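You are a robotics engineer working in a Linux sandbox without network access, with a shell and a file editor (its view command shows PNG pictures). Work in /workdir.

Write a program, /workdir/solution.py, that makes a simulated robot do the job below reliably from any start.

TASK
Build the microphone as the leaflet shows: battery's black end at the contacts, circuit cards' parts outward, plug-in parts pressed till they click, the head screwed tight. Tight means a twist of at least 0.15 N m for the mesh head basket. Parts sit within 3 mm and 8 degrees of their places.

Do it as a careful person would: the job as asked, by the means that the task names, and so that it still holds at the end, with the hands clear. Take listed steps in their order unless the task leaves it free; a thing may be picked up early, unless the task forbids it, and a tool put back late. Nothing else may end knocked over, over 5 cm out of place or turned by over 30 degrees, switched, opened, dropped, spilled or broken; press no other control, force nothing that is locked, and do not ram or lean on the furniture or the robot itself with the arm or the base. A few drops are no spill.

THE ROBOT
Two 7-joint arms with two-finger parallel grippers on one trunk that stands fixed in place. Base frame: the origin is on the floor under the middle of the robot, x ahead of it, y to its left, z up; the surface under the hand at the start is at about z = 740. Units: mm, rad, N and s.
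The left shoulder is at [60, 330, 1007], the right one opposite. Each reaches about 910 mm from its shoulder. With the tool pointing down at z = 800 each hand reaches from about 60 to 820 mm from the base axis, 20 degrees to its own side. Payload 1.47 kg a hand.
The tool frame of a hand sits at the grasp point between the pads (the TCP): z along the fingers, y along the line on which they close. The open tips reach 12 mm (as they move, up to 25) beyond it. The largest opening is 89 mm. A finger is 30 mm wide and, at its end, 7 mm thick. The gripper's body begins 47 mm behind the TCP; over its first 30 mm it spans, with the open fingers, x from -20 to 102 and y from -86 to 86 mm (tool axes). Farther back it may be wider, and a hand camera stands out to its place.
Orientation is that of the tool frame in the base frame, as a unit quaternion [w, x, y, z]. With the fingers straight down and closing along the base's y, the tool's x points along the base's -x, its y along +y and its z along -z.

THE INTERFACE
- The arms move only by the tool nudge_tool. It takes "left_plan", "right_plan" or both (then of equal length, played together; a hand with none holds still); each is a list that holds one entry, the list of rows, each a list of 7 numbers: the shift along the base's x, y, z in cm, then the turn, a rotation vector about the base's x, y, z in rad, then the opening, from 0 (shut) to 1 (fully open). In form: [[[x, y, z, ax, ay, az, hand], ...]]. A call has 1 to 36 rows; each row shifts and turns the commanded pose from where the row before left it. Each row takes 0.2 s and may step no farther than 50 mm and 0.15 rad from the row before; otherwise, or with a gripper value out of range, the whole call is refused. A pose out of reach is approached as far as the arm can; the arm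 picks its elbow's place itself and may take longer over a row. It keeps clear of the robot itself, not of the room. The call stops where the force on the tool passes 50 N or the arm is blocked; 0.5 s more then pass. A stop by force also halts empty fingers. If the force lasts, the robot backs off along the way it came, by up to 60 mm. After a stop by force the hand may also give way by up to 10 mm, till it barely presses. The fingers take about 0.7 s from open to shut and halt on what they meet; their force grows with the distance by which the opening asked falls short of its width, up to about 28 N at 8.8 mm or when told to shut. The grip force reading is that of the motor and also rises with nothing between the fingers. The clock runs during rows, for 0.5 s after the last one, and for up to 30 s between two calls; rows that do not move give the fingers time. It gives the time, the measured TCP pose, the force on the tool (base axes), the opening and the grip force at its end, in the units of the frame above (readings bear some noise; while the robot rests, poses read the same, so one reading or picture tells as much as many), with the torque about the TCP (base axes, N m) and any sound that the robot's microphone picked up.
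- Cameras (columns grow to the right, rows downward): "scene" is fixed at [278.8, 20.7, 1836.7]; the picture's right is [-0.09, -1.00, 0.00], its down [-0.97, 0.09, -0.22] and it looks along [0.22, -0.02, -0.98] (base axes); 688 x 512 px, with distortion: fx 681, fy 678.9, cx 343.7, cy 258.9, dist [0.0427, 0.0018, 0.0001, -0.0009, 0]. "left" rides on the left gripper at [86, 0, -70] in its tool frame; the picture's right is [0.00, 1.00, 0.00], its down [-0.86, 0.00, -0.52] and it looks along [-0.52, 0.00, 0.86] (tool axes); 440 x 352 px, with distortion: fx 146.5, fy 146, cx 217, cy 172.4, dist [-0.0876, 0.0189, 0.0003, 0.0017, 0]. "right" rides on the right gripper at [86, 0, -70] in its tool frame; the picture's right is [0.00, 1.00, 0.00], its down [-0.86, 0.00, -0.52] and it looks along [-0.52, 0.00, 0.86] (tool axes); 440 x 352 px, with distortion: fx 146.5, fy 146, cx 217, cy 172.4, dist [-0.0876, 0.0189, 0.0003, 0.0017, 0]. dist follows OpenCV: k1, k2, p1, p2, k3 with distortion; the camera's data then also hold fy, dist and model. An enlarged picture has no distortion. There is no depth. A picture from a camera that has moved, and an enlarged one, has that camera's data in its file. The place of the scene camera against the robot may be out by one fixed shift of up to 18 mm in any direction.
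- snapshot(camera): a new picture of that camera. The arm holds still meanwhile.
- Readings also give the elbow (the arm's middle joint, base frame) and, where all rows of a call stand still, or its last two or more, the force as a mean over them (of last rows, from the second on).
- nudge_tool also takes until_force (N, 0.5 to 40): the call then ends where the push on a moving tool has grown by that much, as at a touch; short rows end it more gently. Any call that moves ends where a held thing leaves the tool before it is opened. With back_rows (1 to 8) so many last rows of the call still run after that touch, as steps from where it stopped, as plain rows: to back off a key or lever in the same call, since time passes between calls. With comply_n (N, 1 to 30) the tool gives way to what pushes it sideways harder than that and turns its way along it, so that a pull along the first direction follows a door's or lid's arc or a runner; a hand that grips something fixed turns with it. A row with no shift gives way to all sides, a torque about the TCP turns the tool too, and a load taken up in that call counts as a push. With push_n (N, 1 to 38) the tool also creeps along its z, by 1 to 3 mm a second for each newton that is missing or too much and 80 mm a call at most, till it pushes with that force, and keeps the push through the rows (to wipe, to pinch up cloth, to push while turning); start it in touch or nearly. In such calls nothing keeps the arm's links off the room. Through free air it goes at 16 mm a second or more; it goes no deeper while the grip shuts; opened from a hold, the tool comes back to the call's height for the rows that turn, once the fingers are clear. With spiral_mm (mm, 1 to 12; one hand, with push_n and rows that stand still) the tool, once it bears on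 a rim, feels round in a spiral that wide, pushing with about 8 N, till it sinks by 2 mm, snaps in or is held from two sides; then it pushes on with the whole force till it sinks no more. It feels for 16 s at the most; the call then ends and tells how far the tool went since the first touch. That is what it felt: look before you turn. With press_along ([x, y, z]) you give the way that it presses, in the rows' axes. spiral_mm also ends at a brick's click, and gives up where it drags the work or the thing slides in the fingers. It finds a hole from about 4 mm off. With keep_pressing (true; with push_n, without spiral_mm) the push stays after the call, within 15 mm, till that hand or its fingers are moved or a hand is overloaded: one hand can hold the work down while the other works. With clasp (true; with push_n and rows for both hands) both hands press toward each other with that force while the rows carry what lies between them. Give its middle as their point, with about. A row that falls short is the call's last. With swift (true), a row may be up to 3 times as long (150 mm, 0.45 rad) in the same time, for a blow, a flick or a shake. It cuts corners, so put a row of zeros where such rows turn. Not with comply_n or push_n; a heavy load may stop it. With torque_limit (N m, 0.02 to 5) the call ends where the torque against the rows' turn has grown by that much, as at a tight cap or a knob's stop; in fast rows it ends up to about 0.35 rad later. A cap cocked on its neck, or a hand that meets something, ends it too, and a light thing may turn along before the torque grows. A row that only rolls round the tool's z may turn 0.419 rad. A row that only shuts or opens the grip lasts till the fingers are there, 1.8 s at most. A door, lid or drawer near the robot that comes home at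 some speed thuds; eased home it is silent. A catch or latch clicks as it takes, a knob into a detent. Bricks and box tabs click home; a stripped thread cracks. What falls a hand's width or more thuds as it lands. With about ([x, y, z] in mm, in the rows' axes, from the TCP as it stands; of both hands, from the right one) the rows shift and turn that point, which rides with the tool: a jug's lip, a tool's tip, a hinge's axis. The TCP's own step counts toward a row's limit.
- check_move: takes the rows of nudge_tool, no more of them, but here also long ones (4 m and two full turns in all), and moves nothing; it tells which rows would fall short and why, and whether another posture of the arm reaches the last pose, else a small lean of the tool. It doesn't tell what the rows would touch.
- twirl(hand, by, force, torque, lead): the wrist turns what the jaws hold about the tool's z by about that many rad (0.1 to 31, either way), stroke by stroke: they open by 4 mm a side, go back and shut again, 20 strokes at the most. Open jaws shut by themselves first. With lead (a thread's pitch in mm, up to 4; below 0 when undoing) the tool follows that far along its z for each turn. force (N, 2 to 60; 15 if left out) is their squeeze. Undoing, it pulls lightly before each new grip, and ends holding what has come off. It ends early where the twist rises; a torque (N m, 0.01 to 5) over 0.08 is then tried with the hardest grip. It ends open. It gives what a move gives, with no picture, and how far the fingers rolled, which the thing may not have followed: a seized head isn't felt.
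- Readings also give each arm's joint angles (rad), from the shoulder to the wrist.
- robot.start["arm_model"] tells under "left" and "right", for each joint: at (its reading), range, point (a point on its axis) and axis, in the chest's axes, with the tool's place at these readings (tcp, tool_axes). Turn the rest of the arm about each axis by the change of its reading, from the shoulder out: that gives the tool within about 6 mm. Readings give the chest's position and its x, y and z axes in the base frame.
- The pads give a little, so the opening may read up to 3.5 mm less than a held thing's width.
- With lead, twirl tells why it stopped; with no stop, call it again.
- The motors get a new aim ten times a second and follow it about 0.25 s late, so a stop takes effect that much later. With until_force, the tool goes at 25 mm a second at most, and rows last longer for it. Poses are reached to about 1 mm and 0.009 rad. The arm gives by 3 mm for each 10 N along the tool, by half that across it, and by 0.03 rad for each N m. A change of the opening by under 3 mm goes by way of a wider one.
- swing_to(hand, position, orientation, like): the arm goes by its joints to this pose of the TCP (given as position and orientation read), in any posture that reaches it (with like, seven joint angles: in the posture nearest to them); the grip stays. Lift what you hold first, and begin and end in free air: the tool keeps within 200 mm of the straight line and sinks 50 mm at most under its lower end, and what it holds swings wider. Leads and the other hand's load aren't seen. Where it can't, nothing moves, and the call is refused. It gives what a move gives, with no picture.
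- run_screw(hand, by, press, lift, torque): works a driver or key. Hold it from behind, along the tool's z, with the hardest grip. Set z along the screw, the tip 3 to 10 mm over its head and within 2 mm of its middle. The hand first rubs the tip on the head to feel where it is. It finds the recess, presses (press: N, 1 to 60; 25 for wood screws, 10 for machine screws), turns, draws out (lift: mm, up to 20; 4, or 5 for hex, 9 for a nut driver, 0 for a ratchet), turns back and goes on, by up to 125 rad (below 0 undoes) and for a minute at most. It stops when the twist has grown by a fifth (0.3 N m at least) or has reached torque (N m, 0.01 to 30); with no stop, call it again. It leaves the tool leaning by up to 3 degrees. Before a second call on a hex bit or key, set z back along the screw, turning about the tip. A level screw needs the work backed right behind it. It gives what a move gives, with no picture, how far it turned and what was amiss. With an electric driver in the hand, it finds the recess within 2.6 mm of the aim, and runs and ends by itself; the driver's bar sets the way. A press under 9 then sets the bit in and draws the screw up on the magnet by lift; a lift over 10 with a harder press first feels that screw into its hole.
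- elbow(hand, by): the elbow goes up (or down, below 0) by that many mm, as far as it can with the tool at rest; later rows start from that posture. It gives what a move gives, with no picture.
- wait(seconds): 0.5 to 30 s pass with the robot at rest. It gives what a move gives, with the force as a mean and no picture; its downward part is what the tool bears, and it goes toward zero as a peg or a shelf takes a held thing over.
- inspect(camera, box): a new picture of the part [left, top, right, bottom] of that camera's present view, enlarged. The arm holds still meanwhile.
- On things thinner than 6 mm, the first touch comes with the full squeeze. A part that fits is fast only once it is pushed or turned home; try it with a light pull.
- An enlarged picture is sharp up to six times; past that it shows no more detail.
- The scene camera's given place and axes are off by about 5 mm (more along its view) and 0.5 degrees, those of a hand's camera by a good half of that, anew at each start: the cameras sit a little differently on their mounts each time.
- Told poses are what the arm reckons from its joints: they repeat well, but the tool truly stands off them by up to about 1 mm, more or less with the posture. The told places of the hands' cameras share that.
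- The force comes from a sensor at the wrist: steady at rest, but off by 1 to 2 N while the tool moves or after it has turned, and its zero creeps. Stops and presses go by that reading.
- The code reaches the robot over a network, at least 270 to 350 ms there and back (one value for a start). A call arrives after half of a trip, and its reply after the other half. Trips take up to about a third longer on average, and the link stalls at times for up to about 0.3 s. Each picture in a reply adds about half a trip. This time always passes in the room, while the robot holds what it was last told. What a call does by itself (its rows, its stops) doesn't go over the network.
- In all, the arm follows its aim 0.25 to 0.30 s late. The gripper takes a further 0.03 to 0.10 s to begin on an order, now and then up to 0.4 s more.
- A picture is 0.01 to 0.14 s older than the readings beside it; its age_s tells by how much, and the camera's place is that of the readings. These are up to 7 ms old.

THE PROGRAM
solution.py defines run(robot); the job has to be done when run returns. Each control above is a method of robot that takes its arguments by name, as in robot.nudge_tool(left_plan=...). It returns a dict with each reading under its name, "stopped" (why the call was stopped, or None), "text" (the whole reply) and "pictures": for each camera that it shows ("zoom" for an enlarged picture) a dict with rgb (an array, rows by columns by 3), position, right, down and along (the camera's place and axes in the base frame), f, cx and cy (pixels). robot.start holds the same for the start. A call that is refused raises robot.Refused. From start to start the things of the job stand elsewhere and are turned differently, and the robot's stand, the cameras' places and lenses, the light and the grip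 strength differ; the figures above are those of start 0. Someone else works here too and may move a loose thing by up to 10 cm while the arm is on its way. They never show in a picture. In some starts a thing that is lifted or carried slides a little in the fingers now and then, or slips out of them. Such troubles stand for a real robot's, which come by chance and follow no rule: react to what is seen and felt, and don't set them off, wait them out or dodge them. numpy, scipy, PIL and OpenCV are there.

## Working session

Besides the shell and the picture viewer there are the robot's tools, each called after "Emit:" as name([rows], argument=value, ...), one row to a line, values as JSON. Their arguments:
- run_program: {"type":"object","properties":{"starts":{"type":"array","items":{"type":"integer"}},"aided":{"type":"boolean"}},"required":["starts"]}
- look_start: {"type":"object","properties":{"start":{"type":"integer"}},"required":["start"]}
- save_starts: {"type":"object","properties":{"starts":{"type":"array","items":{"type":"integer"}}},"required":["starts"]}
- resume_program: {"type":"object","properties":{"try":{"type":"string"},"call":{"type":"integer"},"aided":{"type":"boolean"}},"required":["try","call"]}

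Start 0 reads:
t: 0.0
left_position: [399.8, 294.7, 1138.5]
left_orientation: [-0.001, 0.0, 1.0, 0.0]
left_wrist_force: [0.0, 0.0, 0.0]
left_wrist_torque: [0.0, 0.0, 0.0]
left_opening: 88.8
left_finger_force: 0.0
left_joint angles: [0.843, -0.517, -0.511, 1.953, -0.244, 1.648, -2.772]
left_elbow: [9.0, 426.1, 1283.9]
right_position: [384.0, -80.1, 1104.7]
right_orientation: [-0.001, 0.004, 1.0, 0.001]
right_wrist_force: [0.0, 0.0, 0.0]
right_wrist_torque: [0.0, 0.0, 0.0]
right_opening: 88.8
right_finger_force: 0.1
right_joint angles: [0.737, -0.229, -0.07, 1.885, -0.014, 1.484, -2.464]
right_elbow: [51.0, -343.1, 1303.9]
chest position: [0.2, -0.1, 1006.9]
chest axes: [[1.0, 0.0, 0.0], [0.0, 1.0, 0.0], [0.0, 0.0, 1.0]]
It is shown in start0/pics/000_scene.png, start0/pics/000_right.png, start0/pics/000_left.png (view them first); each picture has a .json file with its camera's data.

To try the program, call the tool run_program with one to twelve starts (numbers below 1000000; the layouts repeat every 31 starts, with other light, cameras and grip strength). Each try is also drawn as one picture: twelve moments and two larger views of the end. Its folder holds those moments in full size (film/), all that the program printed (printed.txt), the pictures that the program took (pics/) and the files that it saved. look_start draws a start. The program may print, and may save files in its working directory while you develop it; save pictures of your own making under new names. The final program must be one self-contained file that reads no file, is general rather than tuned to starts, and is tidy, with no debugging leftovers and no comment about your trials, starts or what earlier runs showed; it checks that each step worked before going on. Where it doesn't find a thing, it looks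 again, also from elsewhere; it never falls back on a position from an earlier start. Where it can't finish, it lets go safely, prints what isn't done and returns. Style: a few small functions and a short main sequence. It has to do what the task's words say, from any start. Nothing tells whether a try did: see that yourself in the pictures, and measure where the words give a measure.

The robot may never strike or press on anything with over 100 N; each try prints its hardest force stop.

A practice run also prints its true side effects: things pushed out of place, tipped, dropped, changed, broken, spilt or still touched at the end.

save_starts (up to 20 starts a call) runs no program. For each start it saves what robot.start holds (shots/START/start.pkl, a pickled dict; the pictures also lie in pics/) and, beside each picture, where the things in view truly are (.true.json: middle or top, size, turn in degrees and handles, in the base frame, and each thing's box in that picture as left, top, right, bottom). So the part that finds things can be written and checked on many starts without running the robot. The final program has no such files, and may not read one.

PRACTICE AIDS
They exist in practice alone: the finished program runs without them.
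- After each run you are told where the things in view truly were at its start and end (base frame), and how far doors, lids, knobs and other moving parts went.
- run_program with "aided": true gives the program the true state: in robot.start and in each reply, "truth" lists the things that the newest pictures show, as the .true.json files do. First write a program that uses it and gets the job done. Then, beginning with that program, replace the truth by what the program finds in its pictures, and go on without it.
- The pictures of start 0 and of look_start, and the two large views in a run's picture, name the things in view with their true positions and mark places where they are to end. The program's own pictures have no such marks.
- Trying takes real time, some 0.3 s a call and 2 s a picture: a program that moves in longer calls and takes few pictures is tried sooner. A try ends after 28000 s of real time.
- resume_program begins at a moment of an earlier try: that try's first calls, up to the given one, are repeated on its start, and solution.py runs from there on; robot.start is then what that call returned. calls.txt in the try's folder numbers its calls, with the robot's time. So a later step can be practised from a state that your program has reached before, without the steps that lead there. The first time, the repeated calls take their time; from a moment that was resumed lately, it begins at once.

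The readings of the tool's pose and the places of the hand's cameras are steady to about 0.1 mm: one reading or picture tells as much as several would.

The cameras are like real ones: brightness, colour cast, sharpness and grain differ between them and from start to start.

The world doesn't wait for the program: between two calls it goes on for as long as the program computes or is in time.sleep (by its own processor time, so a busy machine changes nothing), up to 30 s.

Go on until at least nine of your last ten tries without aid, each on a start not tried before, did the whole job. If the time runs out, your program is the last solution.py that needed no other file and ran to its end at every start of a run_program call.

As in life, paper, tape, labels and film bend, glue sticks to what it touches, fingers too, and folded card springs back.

```bash
cd /workdir; ls -laR . | head -50; cat start0/pics/*.json; nproc; free -g; python3 -c "import cv2, scipy, numpy; print(cv2.__version__, scipy.__version__, numpy.__version__)"; pip list 2>/dev/null
```

```text
.:
total 16
drwxr-xr-x  4 agent agent 4096 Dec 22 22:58 .
drwxr-xr-x 22 root  root  4096 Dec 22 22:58 ..
drwxr-xr-x  2 agent agent 4096 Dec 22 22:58 pics
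drwxr-xr-x  3 agent agent 4096 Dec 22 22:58 start0

./pics:
total 8
drwxr-xr-x 2 agent agent 4096 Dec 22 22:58 .
drwxr-xr-x 4 agent agent 4096 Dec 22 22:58 ..

./start0:
total 12
drwxr-xr-x 3 agent agent 4096 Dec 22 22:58 .
drwxr-xr-x 4 agent agent 4096 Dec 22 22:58 ..
drwxr-xr-x 2 agent agent 4096 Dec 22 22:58 pics

./start0/pics:
total 948
drwxr-xr-x 2 agent agent   4096 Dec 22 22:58 .
drwxr-xr-x 3 agent agent   4096 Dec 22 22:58 ..
-rw-r--r-- 1 agent agent    272 Jan  1  1970 000_left.json
-rw-r--r-- 1 agent agent 251474 Jan  1  1970 000_left.png
-rw-r--r-- 1 agent agent    272 Jan  1  1970 000_right.json
-rw-r--r-- 1 agent agent 238021 Jan  1  1970 000_right.png
-rw-r--r-- 1 agent agent    272 Jan  1  1970 000_scene.json
-rw-r--r-- 1 agent agent 450736 Jan  1  1970 000_scene.png
{"position": [313.7, 294.5, 1209.1], "right": [0.0016, 1.0, 0.0005], "down": [0.8568, -0.0017, 0.5157], "along": [0.5157, -0.0004, -0.8568], "f": 146.5, "cx": 217.0, "cy": 172.4, "fy": 146.0, "dist": [-0.0876, 0.0189, 0.0003, 0.0017, 0], "model": "radial", "age_s": 0.031}{"position": [298.2, -79.3, 1174.4], "right": [0.0091, 1.0, 0.0028], "down": [0.8569, -0.0093, 0.5155], "along": [0.5155, -0.0024, -0.8569], "f": 146.5, "cx": 217.0, "cy": 172.4, "fy": 146.0, "dist": [-0.0876, 0.0189, 0.0003, 0.0017, 0], "model": "radial", "age_s": 0.034}{"position": [278.8, 20.7, 1836.7], "right": [-0.0876, -0.9962, 0.0], "down": [-0.972, 0.0855, -0.2191], "along": [0.2182, -0.0192, -0.9757], "f": 681.0, "cx": 343.7, "cy": 258.9, "fy": 678.9, "dist": [0.0427, 0.0018, 0.0001, -0.0009, 0], "model": "radial", "age_s": 0.05}2
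               total        used        free      shared  buff/cache   available
Mem:               3           0           3           0           0           3
Swap:              0           0           0
4.12.0 1.16.1 2.3.5
```

View /workdir/start0/pics/000_scene.png

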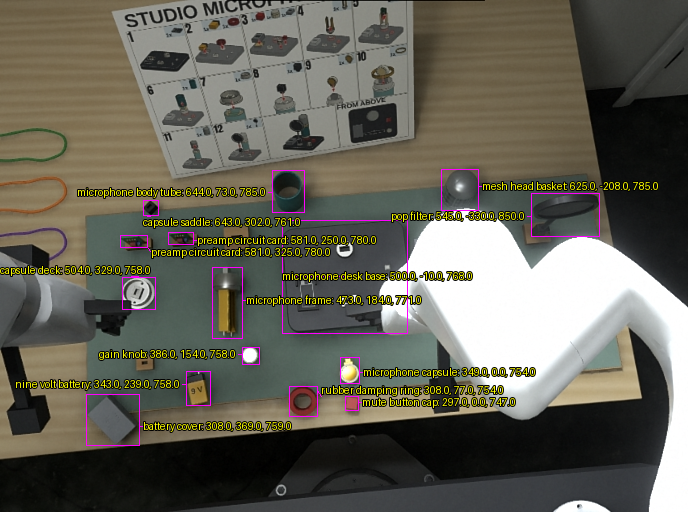

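View /workdir/start0/pics/000_right.png

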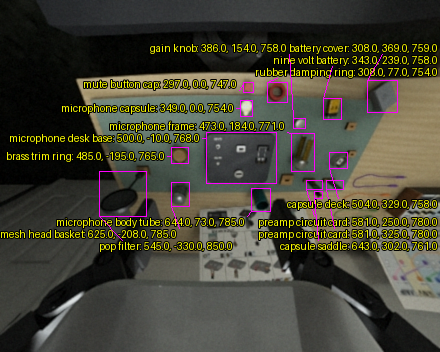

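View /workdir/start0/pics/000_left.png

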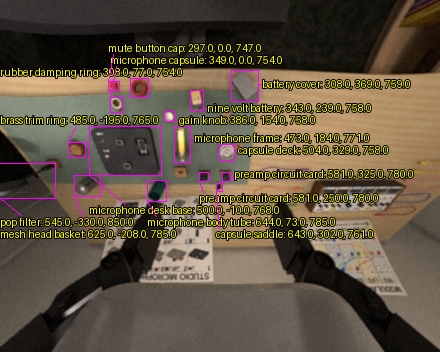

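Emit:
save_starts(starts=[0,1,2,3,4,5,6,7,8,9,10,11,12,13,14,15,16,17,18,19])

```text
shots/0: start.pkl, pics/000_scene.true.json, pics/000_right.true.json, pics/000_left.true.json
shots/1: start.pkl, pics/000_scene.true.json, pics/000_right.true.json, pics/000_left.true.json
shots/2: start.pkl, pics/000_scene.true.json, pics/000_right.true.json, pics/000_left.true.json
shots/3: start.pkl, pics/000_scene.true.json, pics/000_right.true.json, pics/000_left.true.json
shots/4: start.pkl, pics/000_scene.true.json, pics/000_right.true.json, pics/000_left.true.json
shots/5: start.pkl, pics/000_scene.true.json, pics/000_right.true.json, pics/000_left.true.json
shots/6: start.pkl, pics/000_scene.true.json, pics/000_right.true.json, pics/000_left.true.json
shots/7: start.pkl, pics/000_scene.true.json, pics/000_right.true.json, pics/000_left.true.json
shots/8: start.pkl, pics/000_scene.true.json, pics/000_right.true.json, pics/000_left.true.json
shots/9: start.pkl, pics/000_scene.true.json, pics/000_right.true.json, pics/000_left.true.json
shots/10: start.pkl, pics/000_scene.true.json, pics/000_right.true.json, pics/000_left.true.json
shots/11: start.pkl, pics/000_scene.true.json, pics/000_right.true.json, pics/000_left.true.json
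shots/12: start.pkl, pics/000_scene.true.json, pics/000_right.true.json, pics/000_left.true.json
shots/13: start.pkl, pics/000_scene.true.json, pics/000_right.true.json, pics/000_left.true.json
shots/14: start.pkl, pics/000_scene.true.json, pics/000_right.true.json, pics/000_left.true.json
shots/15: start.pkl, pics/000_scene.true.json, pics/000_right.true.json, pics/000_left.true.json
shots/16: start.pkl, pics/000_scene.true.json, pics/000_right.true.json, pics/000_left.true.json
shots/17: start.pkl, pics/000_scene.true.json, pics/000_right.true.json, pics/000_left.true.json
shots/18: start.pkl, pics/000_scene.true.json, pics/000_right.true.json, pics/000_left.true.json
shots/19: start.pkl, pics/000_scene.true.json, pics/000_right.true.json, pics/000_left.true.json
```

Emit:
look_start(start=1)

```text
t: 0.0
left_position: [371.1, 124.1, 1111.4]
left_orientation: [0.0, 0.0, 1.0, 0.0]
left_wrist_force: [0.0, 0.0, 0.0]
left_wrist_torque: [0.0, 0.0, 0.0]
left_opening: 88.8
left_finger_force: 0.1
left_joint angles: [1.108, -0.382, -0.41, 1.969, -0.148, 1.527, -2.41]
left_elbow: [50.1, 397.0, 1296.9]
right_position: [374.5, -115.0, 1141.5]
right_orientation: [0.0, 0.0, 1.0, 0.0]
right_wrist_force: [0.0, 0.0, 0.0]
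right_wrist_torque: [0.0, 0.0, 0.0]
right_opening: 88.8
right_finger_force: 0.0
right_joint angles: [0.972, -0.314, -0.295, 1.841, -0.089, 1.6, -2.454]
right_elbow: [48.9, -374.1, 1301.1]
chest position: [-0.1, -0.1, 1006.8]
chest axes: [[1.0, 0.0004, 0.0], [-0.0004, 1.0, 0.0], [0.0, 0.0, 1.0]]
pictures: runs/002_start1/pics/000_scene.png, runs/002_start1/pics/000_right.png, runs/002_start1/pics/000_left.png
```

```bash
cd /workdir; ls -R shots/0; cat shots/0/pics/000_scene.true.json; echo; python3 -c "
import pickle
d=pickle.load(open('shots/0/start.pkl','rb'))
for k,v in d.items():
    if k!='pictures': print(k, v)
for k,v in d['pictures'].items(): print(k, {a:(b if a!='rgb' else b.shape) for a,b in v.items()})
"
```

```text
shots/0:
pics
start.pkl

shots/0/pics:
000_left.json
000_left.png
000_left.true.json
000_right.json
000_right.png
000_right.true.json
000_scene.json
000_scene.png
000_scene.true.json
{"time_s": 0.0, "things": [{"name": "microphone desk base", "centre": [500.0, -10.0, 768.0], "size": [200.0, 170.0, 39.0], "yaw": -90.0, "tilt": 0, "foot_top_z": [749.0, 788.0], "box": [282, 220, 407, 333]}, {"name": "rubber damping ring", "centre": [308.0, 77.0, 754.0], "size": [44.0, 42.0, 13.0], "yaw": 61.0, "tilt": 20, "foot_top_z": [737.0, 770.0], "box": [289, 386, 317, 416]}, {"name": "preamp circuit card", "centre": [581.0, 250.0, 780.0], "size": [28.0, 8.0, 62.0], "yaw": -90.0, "tilt": 2, "foot_top_z": [749.0, 811.0], "box": [168, 232, 193, 244]}, {"name": "preamp circuit card", "centre": [581.0, 325.0, 780.0], "size": [28.0, 8.0, 62.0], "yaw": -90.0, "tilt": 2, "foot_top_z": [749.0, 811.0], "box": [120, 235, 147, 247]}, {"name": "microphone body tube", "centre": [644.0, 73.0, 785.0], "size": [48.0, 47.0, 72.0], "yaw": -28.0, "tilt": 0, "foot_top_z": [749.0,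 821.0], "box": [272, 170, 304, 212]}, {"name": "brass trim ring", "centre": [485.0, -195.0, 765.0], "size": [52.0, 51.0, 8.0], "yaw": -90.0, "tilt": 0, "foot_top_z": [761.0, 769.0]}, {"name": "nine volt battery", "centre": [343.0, 239.0, 758.0], "size": [26.0, 49.0, 17.0], "yaw": -82.0, "tilt": 0, "foot_top_z": [749.0, 766.0], "box": [186, 371, 210, 405]}, {"name": "microphone frame", "centre": [473.0, 184.0, 771.0], "size": [48.0, 48.0, 112.0], "yaw": -78.0, "tilt": 93, "foot_top_z": [740.0, 802.0], "box": [212, 267, 242, 338]}, {"name": "capsule deck", "centre": [504.0, 329.0, 758.0], "size": [52.0, 52.0, 19.0], "yaw": -23.0, "tilt": 0, "foot_top_z": [749.0, 768.0], "box": [122, 277, 155, 309]}, {"name": "capsule saddle", "centre": [643.0, 302.0, 761.0], "size": [18.0, 13.0, 25.0], "yaw": 135.0, "tilt": 0, "foot_top_z": [749.0, 774.0], "box": [143, 200, 158, 215]}, {"name": "microphone capsule", "centre": [349.0, 0.0, 754.0], "size": [30.0, 10.0, 40.0], "yaw": -88.0, "tilt": 90, "foot_top_z": [749.0, 759.0], "box": [340, 357, 359, 383]}, {"name": "mesh head basket", "centre": [625.0, -208.0, 785.0], "size": [52.0, 51.0, 73.0], "yaw": 132.0, "tilt": 0, "foot_top_z": [749.0, 822.0], "box": [441, 169, 478, 210]}, {"name": "battery cover", "centre": [308.0, 369.0, 759.0], "size": [41.0, 64.0, 22.0], "yaw": -52.0, "tilt": 12, "foot_top_z": [740.0, 777.0], "box": [86, 394, 139, 445]}, {"name": "gain knob", "centre": [386.0, 154.0, 758.0], "size": [26.0, 26.0, 18.0], "yaw": -176.0, "tilt": 0, "foot_top_z": [749.0, 767.0], "box": [242, 347, 259, 364]}, {"name": "mute button cap", "centre": [297.0, 0.0, 747.0], "size": [18.0, 18.0, 15.0], "yaw": -103.0, "tilt": 0, "foot_top_z": [740.0, 755.0], "box": [345, 396, 358, 410]}, {"name": "pop filter", "centre": [545.0, -330.0, 850.0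], "size": [90.0, 14.0, 198.0], "yaw": -90.0, "tilt": 0, "foot_top_z": [751.0, 949.0], "box": [531, 193, 599, 236]}]}
stopped None
text t: 0.0
left_position: [399.8, 294.7, 1138.5]
left_orientation: [-0.001, 0.0, 1.0, 0.0]
left_wrist_force: [0.0, 0.0, 0.0]
left_wrist_torque: [0.0, 0.0, 0.0]
left_opening: 88.8
left_finger_force: 0.0
left_joint angles: [0.843, -0.517, -0.511, 1.953, -0.244, 1.648, -2.772]
left_elbow: [9.0, 426.1, 1283.9]
right_position: [384.0, -80.1, 1104.7]
right_orientation: [-0.001, 0.004, 1.0, 0.001]
right_wrist_force: [0.0, 0.0, 0.0]
right_wrist_torque: [0.0, 0.0, 0.0]
right_opening: 88.8
right_finger_force: 0.1
right_joint angles: [0.737, -0.229, -0.07, 1.885, -0.014, 1.484, -2.464]
right_elbow: [51.0, -343.1, 1303.9]
chest position: [0.2, -0.1, 1006.9]
chest axes: [[1.0, 0.0, 0.0], [0.0, 1.0, 0.0], [0.0, 0.0, 1.0]]
t 0.0
left_position [399.8, 294.7, 1138.5]
left_orientation [-0.001, 0.0, 1.0, 0.0]
left_wrist_force [0.0, 0.0, 0.0]
left_wrist_torque [0.0, 0.0, 0.0]
left_opening 88.8
left_finger_force 0.0
left_joint angles [0.843, -0.517, -0.511, 1.953, -0.244, 1.648, -2.772]
left_elbow [9.0, 426.1, 1283.9]
right_position [384.0, -80.1, 1104.7]
right_orientation [-0.001, 0.004, 1.0, 0.001]
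right_wrist_force [0.0, 0.0, 0.0]
right_wrist_torque [0.0, 0.0, 0.0]
right_opening 88.8
right_finger_force 0.1
right_joint angles [0.737, -0.229, -0.07, 1.885, -0.014, 1.484, -2.464]
right_elbow [51.0, -343.1, 1303.9]
chest position [0.2, -0.1, 1006.9]
chest axes [[1.0, 0.0, 0.0], [0.0, 1.0, 0.0], [0.0, 0.0, 1.0]]
arm_model {'left': {'at': [0.84247, -0.51714, -0.51191, 1.95233, -0.24487, 1.64811, -2.77228], 'range': [[-3.05433, 3.05433], [-2.02458, 2.05949], [-3.05433, 3.05433], [-0.05236, 3.15905], [-3.05433, 3.05433], [-1.65806, 3.10669], [-3.05433, 3.05433]], 'point': [[60.0, 330.0, 0.0], [60.0, 330.0, 0.0], [-36.4, 438.1, 254.7], [9.3, 425.5, 277.3], [329.2, 322.0, 378.4], [329.2, 322.0, 378.4], [400.0, 294.5, 281.3]], 'axis': [[0.0, 0.0, -1.0], [0.7463, 0.6656, 0.0], [0.3291, -0.369, -0.8692], [0.3672, 0.8981, -0.2422], [-0.93, 0.3597, -0.0763], [0.3608, 0.9327, -0.0005], [0.0011, 0.0001, 1.0]], 'slides': [False, False, False, False, False, False, False], 'tcp': [399.8, 294.5, 131.5], 'tool_axes': [[-1.0, -0.0002, 0.0011], [-0.0002, 1.0, -0.0001], [-0.0011, -0.0001, -1.0]]}, 'right': {'at': [0.73705, -0.22794, -0.07051, 1.88583, -0.01326, 1.48283, -2.46475], 'range': [[-3.05433, 3.05433], [-2.02458, 2.05949], [-3.05433, 3.05433], [-0.05236, 3.15905], [-3.05433, 3.05433], [-1.65806, 3.10669], [-3.05433, 3.05433]], 'point': [[60.0, -330.0, 0.0], [60.0, -330.0, 0.0], [11.0, -374.5, 285.4], [51.2, -343.0, 297.3], [324.8, -127.9, 344.5], [324.8, -127.9, 344.5], [384.2, -80.5, 247.5]], 'axis': [[0.0, 0.0, 1.0], [-0.6721, 0.7405, 0.0], [-0.1674, -0.1519, 0.9741], [-0.6196, 0.7847, 0.0159], [0.781, 0.6184, -0.0874], [-0.6206, 0.7841, 0.0027], [-0.0013, 0.0024, -1.0]], 'slides': [False, False, False, False, False, False, False], 'tcp': [384.1, -80.1, 97.7], 'tool_axes': [[-1.0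, 0.0072, 0.0013], [0.0072, 1.0, 0.0024], [-0.0013, 0.0024, -1.0]]}}
scene {'position': array([ 278.8,   20.7, 1836.7]), 'right': array([-0.0876, -0.9962,  0.    ]), 'down': array([-0.972 ,  0.0855, -0.2191]), 'along': array([ 0.2182, -0.0192, -0.9757]), 'f': 681.0, 'cx': 343.7, 'cy': 258.9, 'fy': 678.9, 'dist': array([ 0.0427,  0.0018,  0.0001, -0.0009,  0.    ]), 'model': 'radial', 'age_s': 0.05, 'rgb': (512, 688, 3)}
right {'position': array([ 298.2,  -79.3, 1174.4]), 'right': array([0.0091, 1.    , 0.0028]), 'down': array([ 0.8569, -0.0093,  0.5155]), 'along': array([ 0.5155, -0.0024, -0.8569]), 'f': 146.5, 'cx': 217.0, 'cy': 172.4, 'fy': 146.0, 'dist': array([-0.0876,  0.0189,  0.0003,  0.0017,  0.    ]), 'model': 'radial', 'age_s': 0.034, 'rgb': (352, 440, 3)}
left {'position': array([ 313.7,  294.5, 1209.1]), 'right': array([1.6e-03, 1.0e+00, 5.0e-04]), 'down': array([ 0.8568, -0.0017,  0.5157]), 'along': array([ 5.157e-01, -4.000e-04, -8.568e-01]), 'f': 146.5, 'cx': 217.0, 'cy': 172.4, 'fy': 146.0, 'dist': array([-0.0876,  0.0189,  0.0003,  0.0017,  0.    ]), 'model': 'radial', 'age_s': 0.031, 'rgb': (352, 440, 3)}
```

View /workdir/runs/002_start1/pics/000_scene.png

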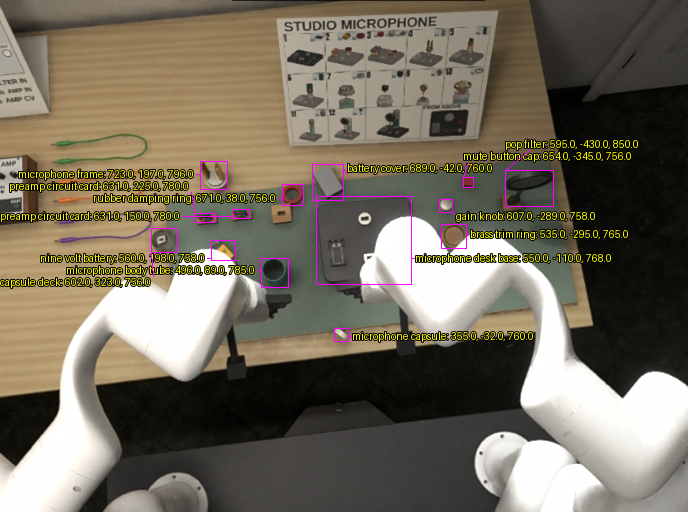

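```bash
cd /workdir; cat > solution.py <<'E'
import numpy as np
from PIL import Image
def run(robot):
    s=robot.start
    L=np.array(s['left_position']);R=np.array(s['right_position'])
    dl=(np.array([250,480,1130])-L)/10; dr=(np.array([250,-480,1130])-R)/10
    n=12
    r=robot.nudge_tool(left_plan=[[list(dl/n)+[0,0,0,1]]*n], right_plan=[[list(dr/n)+[0,0,0,1]]*n])
    print(r['text']); print(r.keys()); print(r['pictures'].keys())
    r=robot.snapshot(camera='scene')
    print(r['text']); print(r.keys())
    boxes=[[270,0,510,150]]
    for j in range(3):
        for i in range(3):
            boxes.append([275+i*72,25+j*38,275+i*72+85,25+j*38+50])
    boxes+= [[305,185,420,295]]
    for b in boxes:
        r=robot.inspect(camera='scene',box=b)
    print(r['text']); print({k:(v if k!='rgb' else v.shape) for k,v in r['pictures']['zoom'].items()})
    print(r.get('truth'))
E
```

```text
(no output)
```

Emit:
run_program(starts=[1], aided=true)

```text
start 1: the program ran to its end; ended at 10 s after 13 calls; force stops 0; side effects: none; picture: runs/003_start1/film.png
truly, at the start (base frame, mm): microphone desk base middle [550.0, -110.0, 768.0], turned -90.0 degrees; rubber damping ring middle [671.0, 38.0, 756.0], turned 40.0 degrees; preamp circuit card middle [631.0, 150.0, 780.0], turned -90.0 degrees; preamp circuit card middle [631.0, 225.0, 780.0], turned -90.0 degrees; microphone body tube middle [496.0, 89.0, 785.0], turned 111.0 degrees; brass trim ring middle [535.0, -295.0, 765.0], turned -90.0 degrees; nine volt battery middle [560.0, 198.0, 758.0], turned -53.0 degrees; microphone frame middle [723.0, 197.0, 796.0], turned -101.0 degrees; capsule deck middle [602.0, 323.0, 756.0], turned -84.0 degrees; capsule saddle middle [468.0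, 300.0, 761.0], turned 178.0 degrees; microphone capsule middle [355.0, -32.0, 760.0], turned -135.0 degrees; mesh head basket middle [340.0, -252.0, 781.0], turned -56.0 degrees; battery cover middle [689.0, -42.0, 760.0], turned 113.0 degrees; gain knob middle [607.0, -289.0, 758.0], turned 119.0 degrees; mute button cap middle [654.0, -345.0, 756.0], turned 169.0 degrees; pop filter middle [595.0, -430.0, 850.0], turned -90.0 degrees
truly, at the end (base frame, mm): microphone desk base middle [550.0, -110.0, 768.0], turned -90.0 degrees; rubber damping ring middle [671.0, 38.0, 756.0], turned 40.0 degrees; preamp circuit card middle [631.0, 150.0, 780.0], turned -90.0 degrees; preamp circuit card middle [631.0, 225.0, 780.0], turned -90.0 degrees; microphone body tube middle [496.0, 89.0, 785.0], turned 111.0 degrees; brass trim ring middle [535.0, -295.0, 765.0], turned -90.0 degrees; nine volt battery middle [560.0, 198.0, 758.0], turned -53.0 degrees; microphone frame middle [723.0, 197.0, 796.0], turned -101.0 degrees; capsule deck middle [602.0, 323.0, 756.0], turned -84.0 degrees; capsule saddle middle [468.0, 300.0, 761.0], turned 178.0 degrees; microphone capsule middle [355.0, -32.0, 760.0], turned -135.0 degrees; mesh head basket middle [340.0, -252.0, 781.0], turned -56.0 degrees; battery cover middle [689.0, -42.0, 760.0], turned 113.0 degrees; gain knob middle [607.0, -289.0, 758.0], turned 119.0 degrees; mute button cap middle [654.0, -345.0, 756.0], turned 169.0 degrees; pop filter middle [595.0, -430.0, 850.0], turned -90.0 degrees
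 array([-0.9683,  0.1154, -0.2217]), 'along': array([ 0.2202, -0.0263, -0.9751]), 'f': 3147.0, 'cx': 256.9, 'cy': 342.4, 'age_s': 0.041, 'rgb': (510, 688, 3)}
[{'name': 'microphone desk base', 'centre': [550.0, -110.0, 768.0], 'size': [200.0, 170.0, 39.0], 'yaw': -90.0, 'tilt': 0, 'foot_top_z': [749.0, 788.0]}, {'name': 'rubber damping ring', 'centre': [671.0, 38.0, 756.0], 'size': [44.0, 42.0, 13.0], 'yaw': 40.0, 'tilt': 0, 'foot_top_z': [749.0, 762.0]}, {'name': 'preamp circuit card', 'centre': [631.0, 150.0, 780.0], 'size': [28.0, 8.0, 62.0], 'yaw': -90.0, 'tilt': 2, 'foot_top_z': [749.0, 811.0]}, {'name': 'preamp circuit card', 'centre': [631.0, 225.0, 780.0], 'size': [28.0, 8.0, 62.0], 'yaw': -90.0, 'tilt': 2, 'foot_top_z': [749.0, 811.0]}, {'name': 'microphone body tube', 'centre': [496.0, 89.0, 785.0], 'size': [48.0, 47.0, 72.0], 'yaw': 111.0, 'tilt': 0, 'foot_top_z': [749.0, 821.0]}, {'name': 'brass trim ring', 'centre': [535.0, -295.0, 765.0], 'size': [52.0, 51.0, 8.0], 'yaw': -90.0, 'tilt': 0, 'foot_top_z': [761.0, 769.0]}, {'name': 'nine volt battery', 'centre': [560.0, 198.0, 758.0], 'size': [26.0, 49.0, 17.0], 'yaw': -53.0, 'tilt': 0, 'foot_top_z': [749.0, 766.0]}, {'name': 'microphone frame', 'centre': [723.0, 197.0, 796.0], 'size': [48.0, 48.0, 112.0], 'yaw': -101.0, 'tilt': 0, 'foot_top_z': [740.0, 852.0]}, {'name': 'capsule deck', 'centre': [602.0, 323.0, 756.0], 'size': [52.0, 52.0, 19.0], 'yaw': -84.0, 'tilt': 17, 'foot_top_z': [739.0, 774.0]}, {'name': 'capsule saddle', 'centre': [468.0, 300.0, 761.0], 'size': [18.0, 13.0, 25.0], 'yaw': 178.0, 'tilt': 0, 'foot_top_z': [749.0, 774.0]}, {'name': 'microphone capsule', 'centre': [355.0, -32.0, 760.0], 'size': [30.0, 10.0, 40.0], 'yaw': -135.0, 'tilt': 0, 'foot_top_z': [740.0, 780.0]}, {'name': 'mesh head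 basket', 'centre': [340.0, -252.0, 781.0], 'size': [52.0, 51.0, 73.0], 'yaw': -56.0, 'tilt': 12, 'foot_top_z': [738.0, 824.0]}, {'name': 'battery cover', 'centre': [689.0, -42.0, 760.0], 'size': [41.0, 64.0, 22.0], 'yaw': 113.0, 'tilt': 0, 'foot_top_z': [749.0, 771.0]}, {'name': 'gain knob', 'centre': [607.0, -289.0, 758.0], 'size': [26.0, 26.0, 18.0], 'yaw': 119.0, 'tilt': 0, 'foot_top_z': [749.0, 767.0]}, {'name': 'mute button cap', 'centre': [654.0, -345.0, 756.0], 'size': [18.0, 18.0, 15.0], 'yaw': 169.0, 'tilt': 0, 'foot_top_z': [749.0, 764.0]}, {'name': 'pop filter', 'centre': [595.0, -430.0, 850.0], 'size': [90.0, 14.0, 198.0], 'yaw': -90.0, 'tilt': 0, 'foot_top_z': [751.0, 949.0]}]
```

```bash
cd /workdir; ls -R runs/003_start1; cat runs/003_start1/printed.txt | head -80; cat runs/003_start1/calls.txt
```

```text
runs/003_start1:
calls.txt
film
film.png
pics
printed.txt
solution.py

runs/003_start1/film:
00_0s.png
01_0s.png
02_4s.png
03_4s.png
04_4s.png
05_4s.png
06_9s.png
07_9s.png
08_9s.png
09_9s.png
10_10s.png
11_10s.png

runs/003_start1/pics:
000_left.json
000_left.png
000_right.json
000_right.png
000_scene.json
000_scene.png
002_scene.json
002_scene.png
003_zoom.json
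003_zoom.png
004_zoom.json
004_zoom.png
005_zoom.json
005_zoom.png
006_zoom.json
006_zoom.png
007_zoom.json
007_zoom.png
008_zoom.json
008_zoom.png
009_zoom.json
009_zoom.png
010_zoom.json
010_zoom.png
011_zoom.json
011_zoom.png
013_zoom.json
013_zoom.png
014_zoom.json
014_zoom.png
t: 3.4
left_position: [249.4, 480.3, 1129.3]
left_orientation: [0.0, 0.0, 1.0, -0.001]
left_wrist_force: [0.2, 0.0, -0.1]
left_wrist_torque: [0.0, 0.03, 0.0]
left_opening: 88.8
left_finger_force: 0.0
left_joint angles: [0.894, -1.237, -0.553, 2.119, -0.616, 2.114, -2.798]
left_elbow: [-83.0, 552.0, 1145.1]
right_position: [249.0, -479.5, 1129.3]
right_orientation: [0.0, 0.0, 1.0, 0.001]
right_wrist_force: [0.1, 0.0, 0.0]
right_wrist_torque: [0.0, 0.02, 0.01]
right_opening: 88.8
right_finger_force: 0.0
right_joint angles: [0.895, -1.239, -0.552, 2.119, -0.616, 2.114, -2.794]
right_elbow: [-82.9, -552.0, 1144.9]
left joints allow a turn about the tool's z of: [1.047, -6.283]
right joints allow a turn about the tool's z of: [6.283, -1.047]
chest position: [-0.1, -0.1, 1006.8]
chest axes: [[1.0, 0.0, 0.0], [0.0, 1.0, 0.0], [0.0, 0.0, 1.0]]
dict_keys(['stopped', 'text', 't', 'left_position', 'left_orientation', 'left_wrist_force', 'left_wrist_torque', 'left_opening', 'left_finger_force', 'left_joint angles', 'left_elbow', 'right_position', 'right_orientation', 'right_wrist_force', 'right_wrist_torque', 'right_opening', 'right_finger_force', 'right_joint angles', 'right_elbow', "left joints allow a turn about the tool's z of", "right joints allow a turn about the tool's z of", 'chest position', 'chest axes', 'truth', 'pictures'])
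dict_keys([])
taken
dict_keys(['stopped', 'text', 'taken', 'truth', 'pictures'])
4.62 times; it has an f, cx and cy of its own
{'position': array([ 193.6,  -23.9, 2163.7]), 'right': array([-0.1184, -0.993 ,  0.    ]), 'down': array([-0.9683,  0.1154, -0.2217]), 'along': array([ 0.2202, -0.0263, -0.9751]), 'f': 3147.0, 'cx': 256.9, 'cy': 342.4, 'age_s': 0.041, 'rgb': (510, 688, 3)}
[{'name': 'microphone desk base', 'centre': [550.0, -110.0, 768.0], 'size': [200.0, 170.0, 39.0], 'yaw': -90.0, 'tilt': 0, 'foot_top_z': [749.0, 788.0]}, {'name': 'rubber damping ring', 'centre': [671.0, 38.0, 756.0], 'size': [44.0, 42.0, 13.0], 'yaw': 40.0, 'tilt': 0, 'foot_top_z': [749.0, 762.0]}, {'name': 'preamp circuit card', 'centre': [631.0, 150.0, 780.0], 'size': [28.0, 8.0, 62.0], 'yaw': -90.0, 'tilt': 2, 'foot_top_z': [749.0, 811.0]}, {'name': 'preamp circuit card', 'centre': [631.0, 225.0, 780.0], 'size': [28.0, 8.0, 62.0], 'yaw': -90.0, 'tilt': 2, 'foot_top_z': [749.0, 811.0]}, {'name': 'microphone body tube', 'centre': [496.0, 89.0, 785.0], 'size': [48.0, 47.0, 72.0], 'yaw': 111.0, 'tilt': 0, 'foot_top_z': [749.0, 821.0]}, {'name': 'brass trim ring', 'centre': [535.0, -295.0, 765.0], 'size': [52.0, 51.0, 8.0], 'yaw': -90.0, 'tilt': 0, 'foot_top_z': [761.0, 769.0]}, {'name': 'nine volt battery', 'centre': [560.0, 198.0, 758.0], 'size': [26.0, 49.0, 17.0], 'yaw': -53.0, 'tilt': 0, 'foot_top_z': [749.0, 766.0]}, {'name': 'microphone frame', 'centre': [723.0, 197.0, 796.0], 'size': [48.0, 48.0, 112.0], 'yaw': -101.0, 'tilt': 0, 'foot_top_z': [740.0, 852.0]}, {'name': 'capsule deck', 'centre': [602.0, 323.0, 756.0], 'size': [52.0, 52.0, 19.0], 'yaw': -84.0, 'tilt': 17, 'foot_top_z': [739.0, 774.0]}, {'name': 'capsule saddle', 'centre': [468.0, 300.0, 761.0], 'size': [18.0, 13.0, 25.0],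 'yaw': 178.0, 'tilt': 0, 'foot_top_z': [749.0, 774.0]}, {'name': 'microphone capsule', 'centre': [355.0, -32.0, 760.0], 'size': [30.0, 10.0, 40.0], 'yaw': -135.0, 'tilt': 0, 'foot_top_z': [740.0, 780.0]}, {'name': 'mesh head basket', 'centre': [340.0, -252.0, 781.0], 'size': [52.0, 51.0, 73.0], 'yaw': -56.0, 'tilt': 12, 'foot_top_z': [738.0, 824.0]}, {'name': 'battery cover', 'centre': [689.0, -42.0, 760.0], 'size': [41.0, 64.0, 22.0], 'yaw': 113.0, 'tilt': 0, 'foot_top_z': [749.0, 771.0]}, {'name': 'gain knob', 'centre': [607.0, -289.0, 758.0], 'size': [26.0, 26.0, 18.0], 'yaw': 119.0, 'tilt': 0, 'foot_top_z': [749.0, 767.0]}, {'name': 'mute button cap', 'centre': [654.0, -345.0, 756.0], 'size': [18.0, 18.0, 15.0], 'yaw': 169.0, 'tilt': 0, 'foot_top_z': [749.0, 764.0]}, {'name': 'pop filter', 'centre': [595.0, -430.0, 850.0], 'size': [90.0, 14.0, 198.0], 'yaw': -90.0, 'tilt': 0, 'foot_top_z': [751.0, 949.0]}]
1 3.4 s nudge_tool
2 3.8 s snapshot
3 4.3 s inspect
4 4.9 s inspect
5 5.5 s inspect
6 6.0 s inspect
7 6.6 s inspect
8 7.1 s inspect
9 7.7 s inspect
10 8.2 s inspect
11 8.8 s inspect
12 9.3 s inspect
13 9.9 s inspect
```

View /workdir/runs/003_start1/film.png

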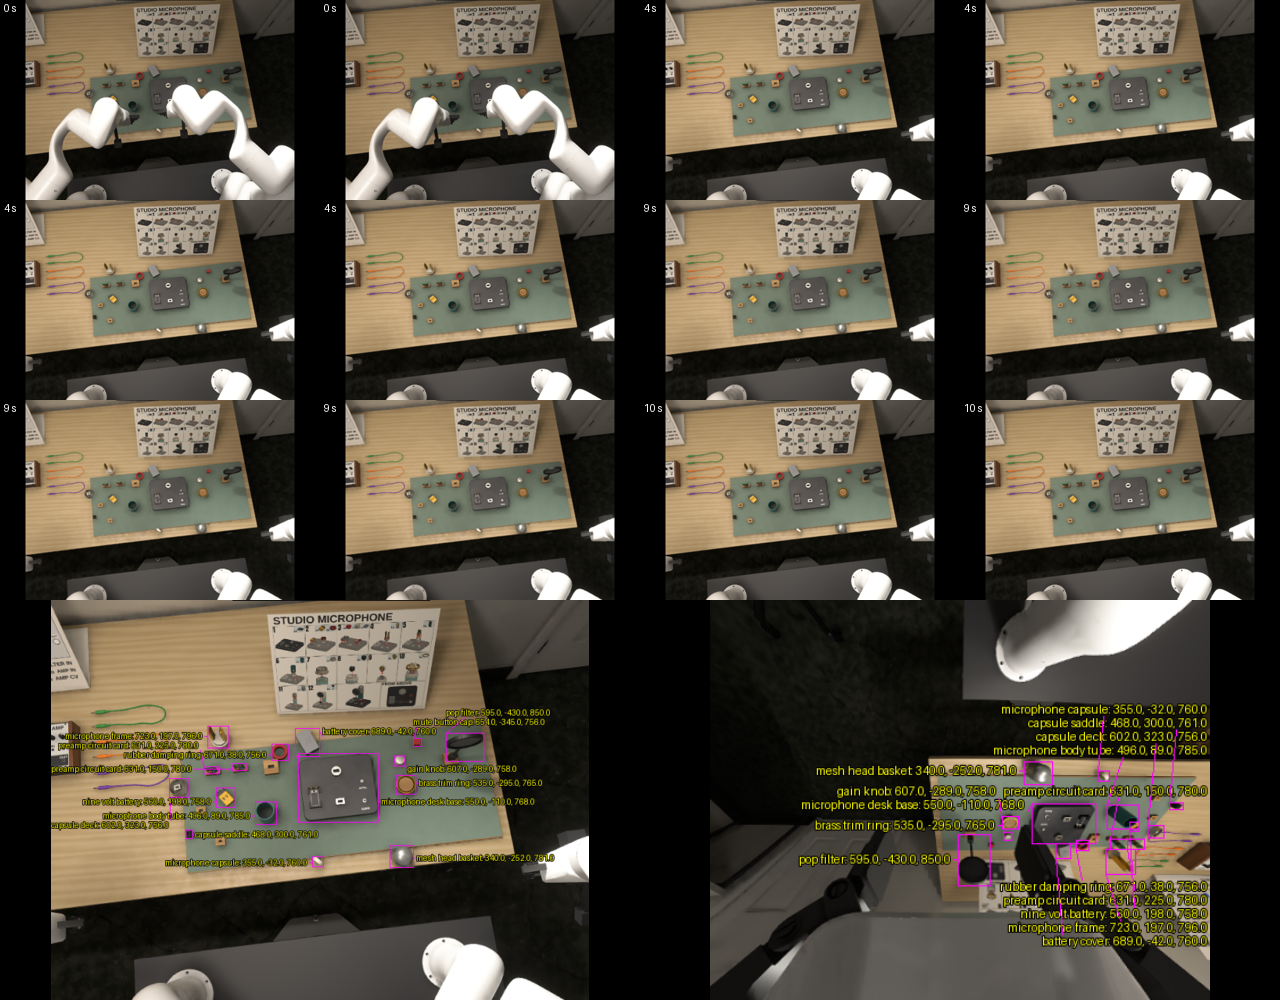

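View /workdir/runs/003_start1/pics/003_zoom.png

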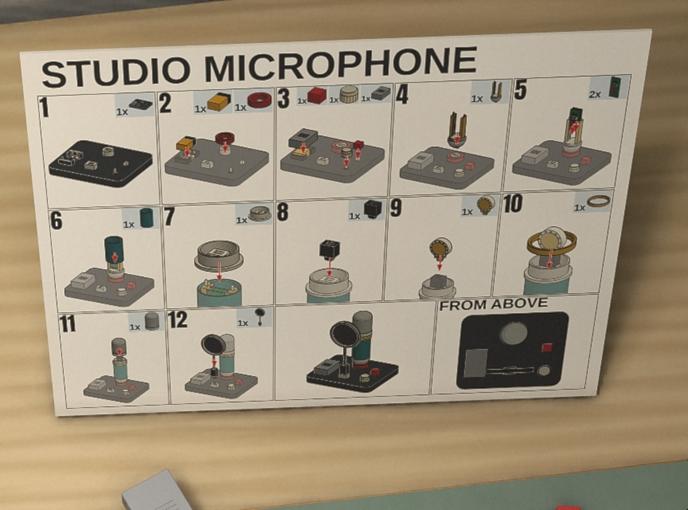

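View /workdir/runs/003_start1/pics/004_zoom.png

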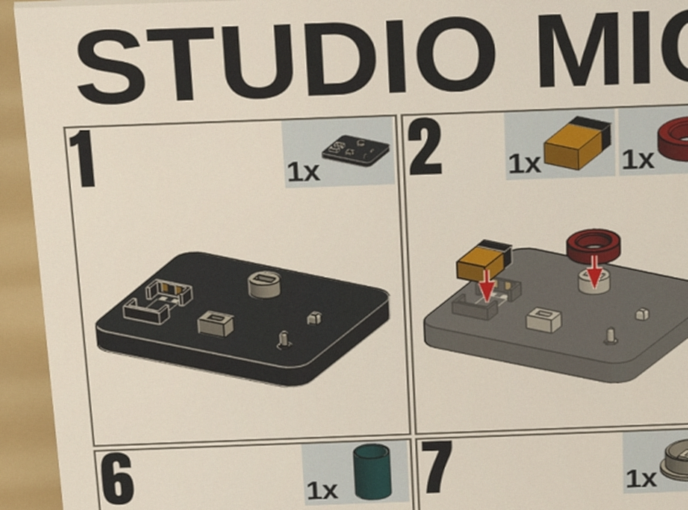

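View /workdir/runs/003_start1/pics/014_zoom.png

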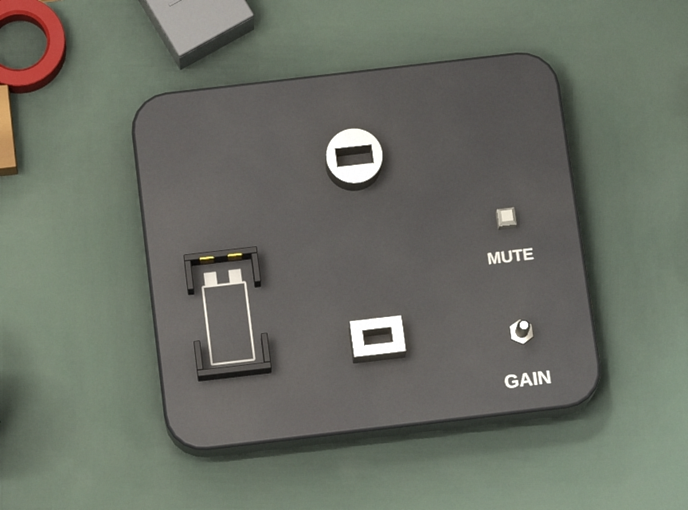

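```bash
cd /workdir; mkdir -p tools view; cat > tools/mont.py <<'E'
import sys
from PIL import Image, ImageDraw
def mont(files,out,cols,scale=1.0,label=True):
    ims=[Image.open(f).convert('RGB') for f in files]
    ims=[i.resize((int(i.width*scale),int(i.height*scale)),Image.LANCZOS) for i in ims]
    w=max(i.width for i in ims);h=max(i.height for i in ims)
    rows=(len(ims)+cols-1)//cols
    M=Image.new('RGB',(w*cols,h*rows))
    d=ImageDraw.Draw(M)
    for k,i in enumerate(ims):
        M.paste(i,((k%cols)*w,(k//cols)*h))
        if label: d.text(((k%cols)*w+3,(k//cols)*h+3),'/'.join(files[k].split('/')[-3:]),fill=(255,255,0))
    M.save(out)
if __name__=='__main__':
    mont(sys.argv[4:],sys.argv[1],int(sys.argv[2]),float(sys.argv[3]))
E
P=runs/003_start1/pics; python3 tools/mont.py view/a.png 2 1 $P/005_zoom.png $P/006_zoom.png $P/007_zoom.png $P/008_zoom.png;  python3 tools/mont.py view/b.png 2 1 $P/009_zoom.png $P/010_zoom.png $P/011_zoom.png $P/013_zoom.png
```

```text
(no output)
```

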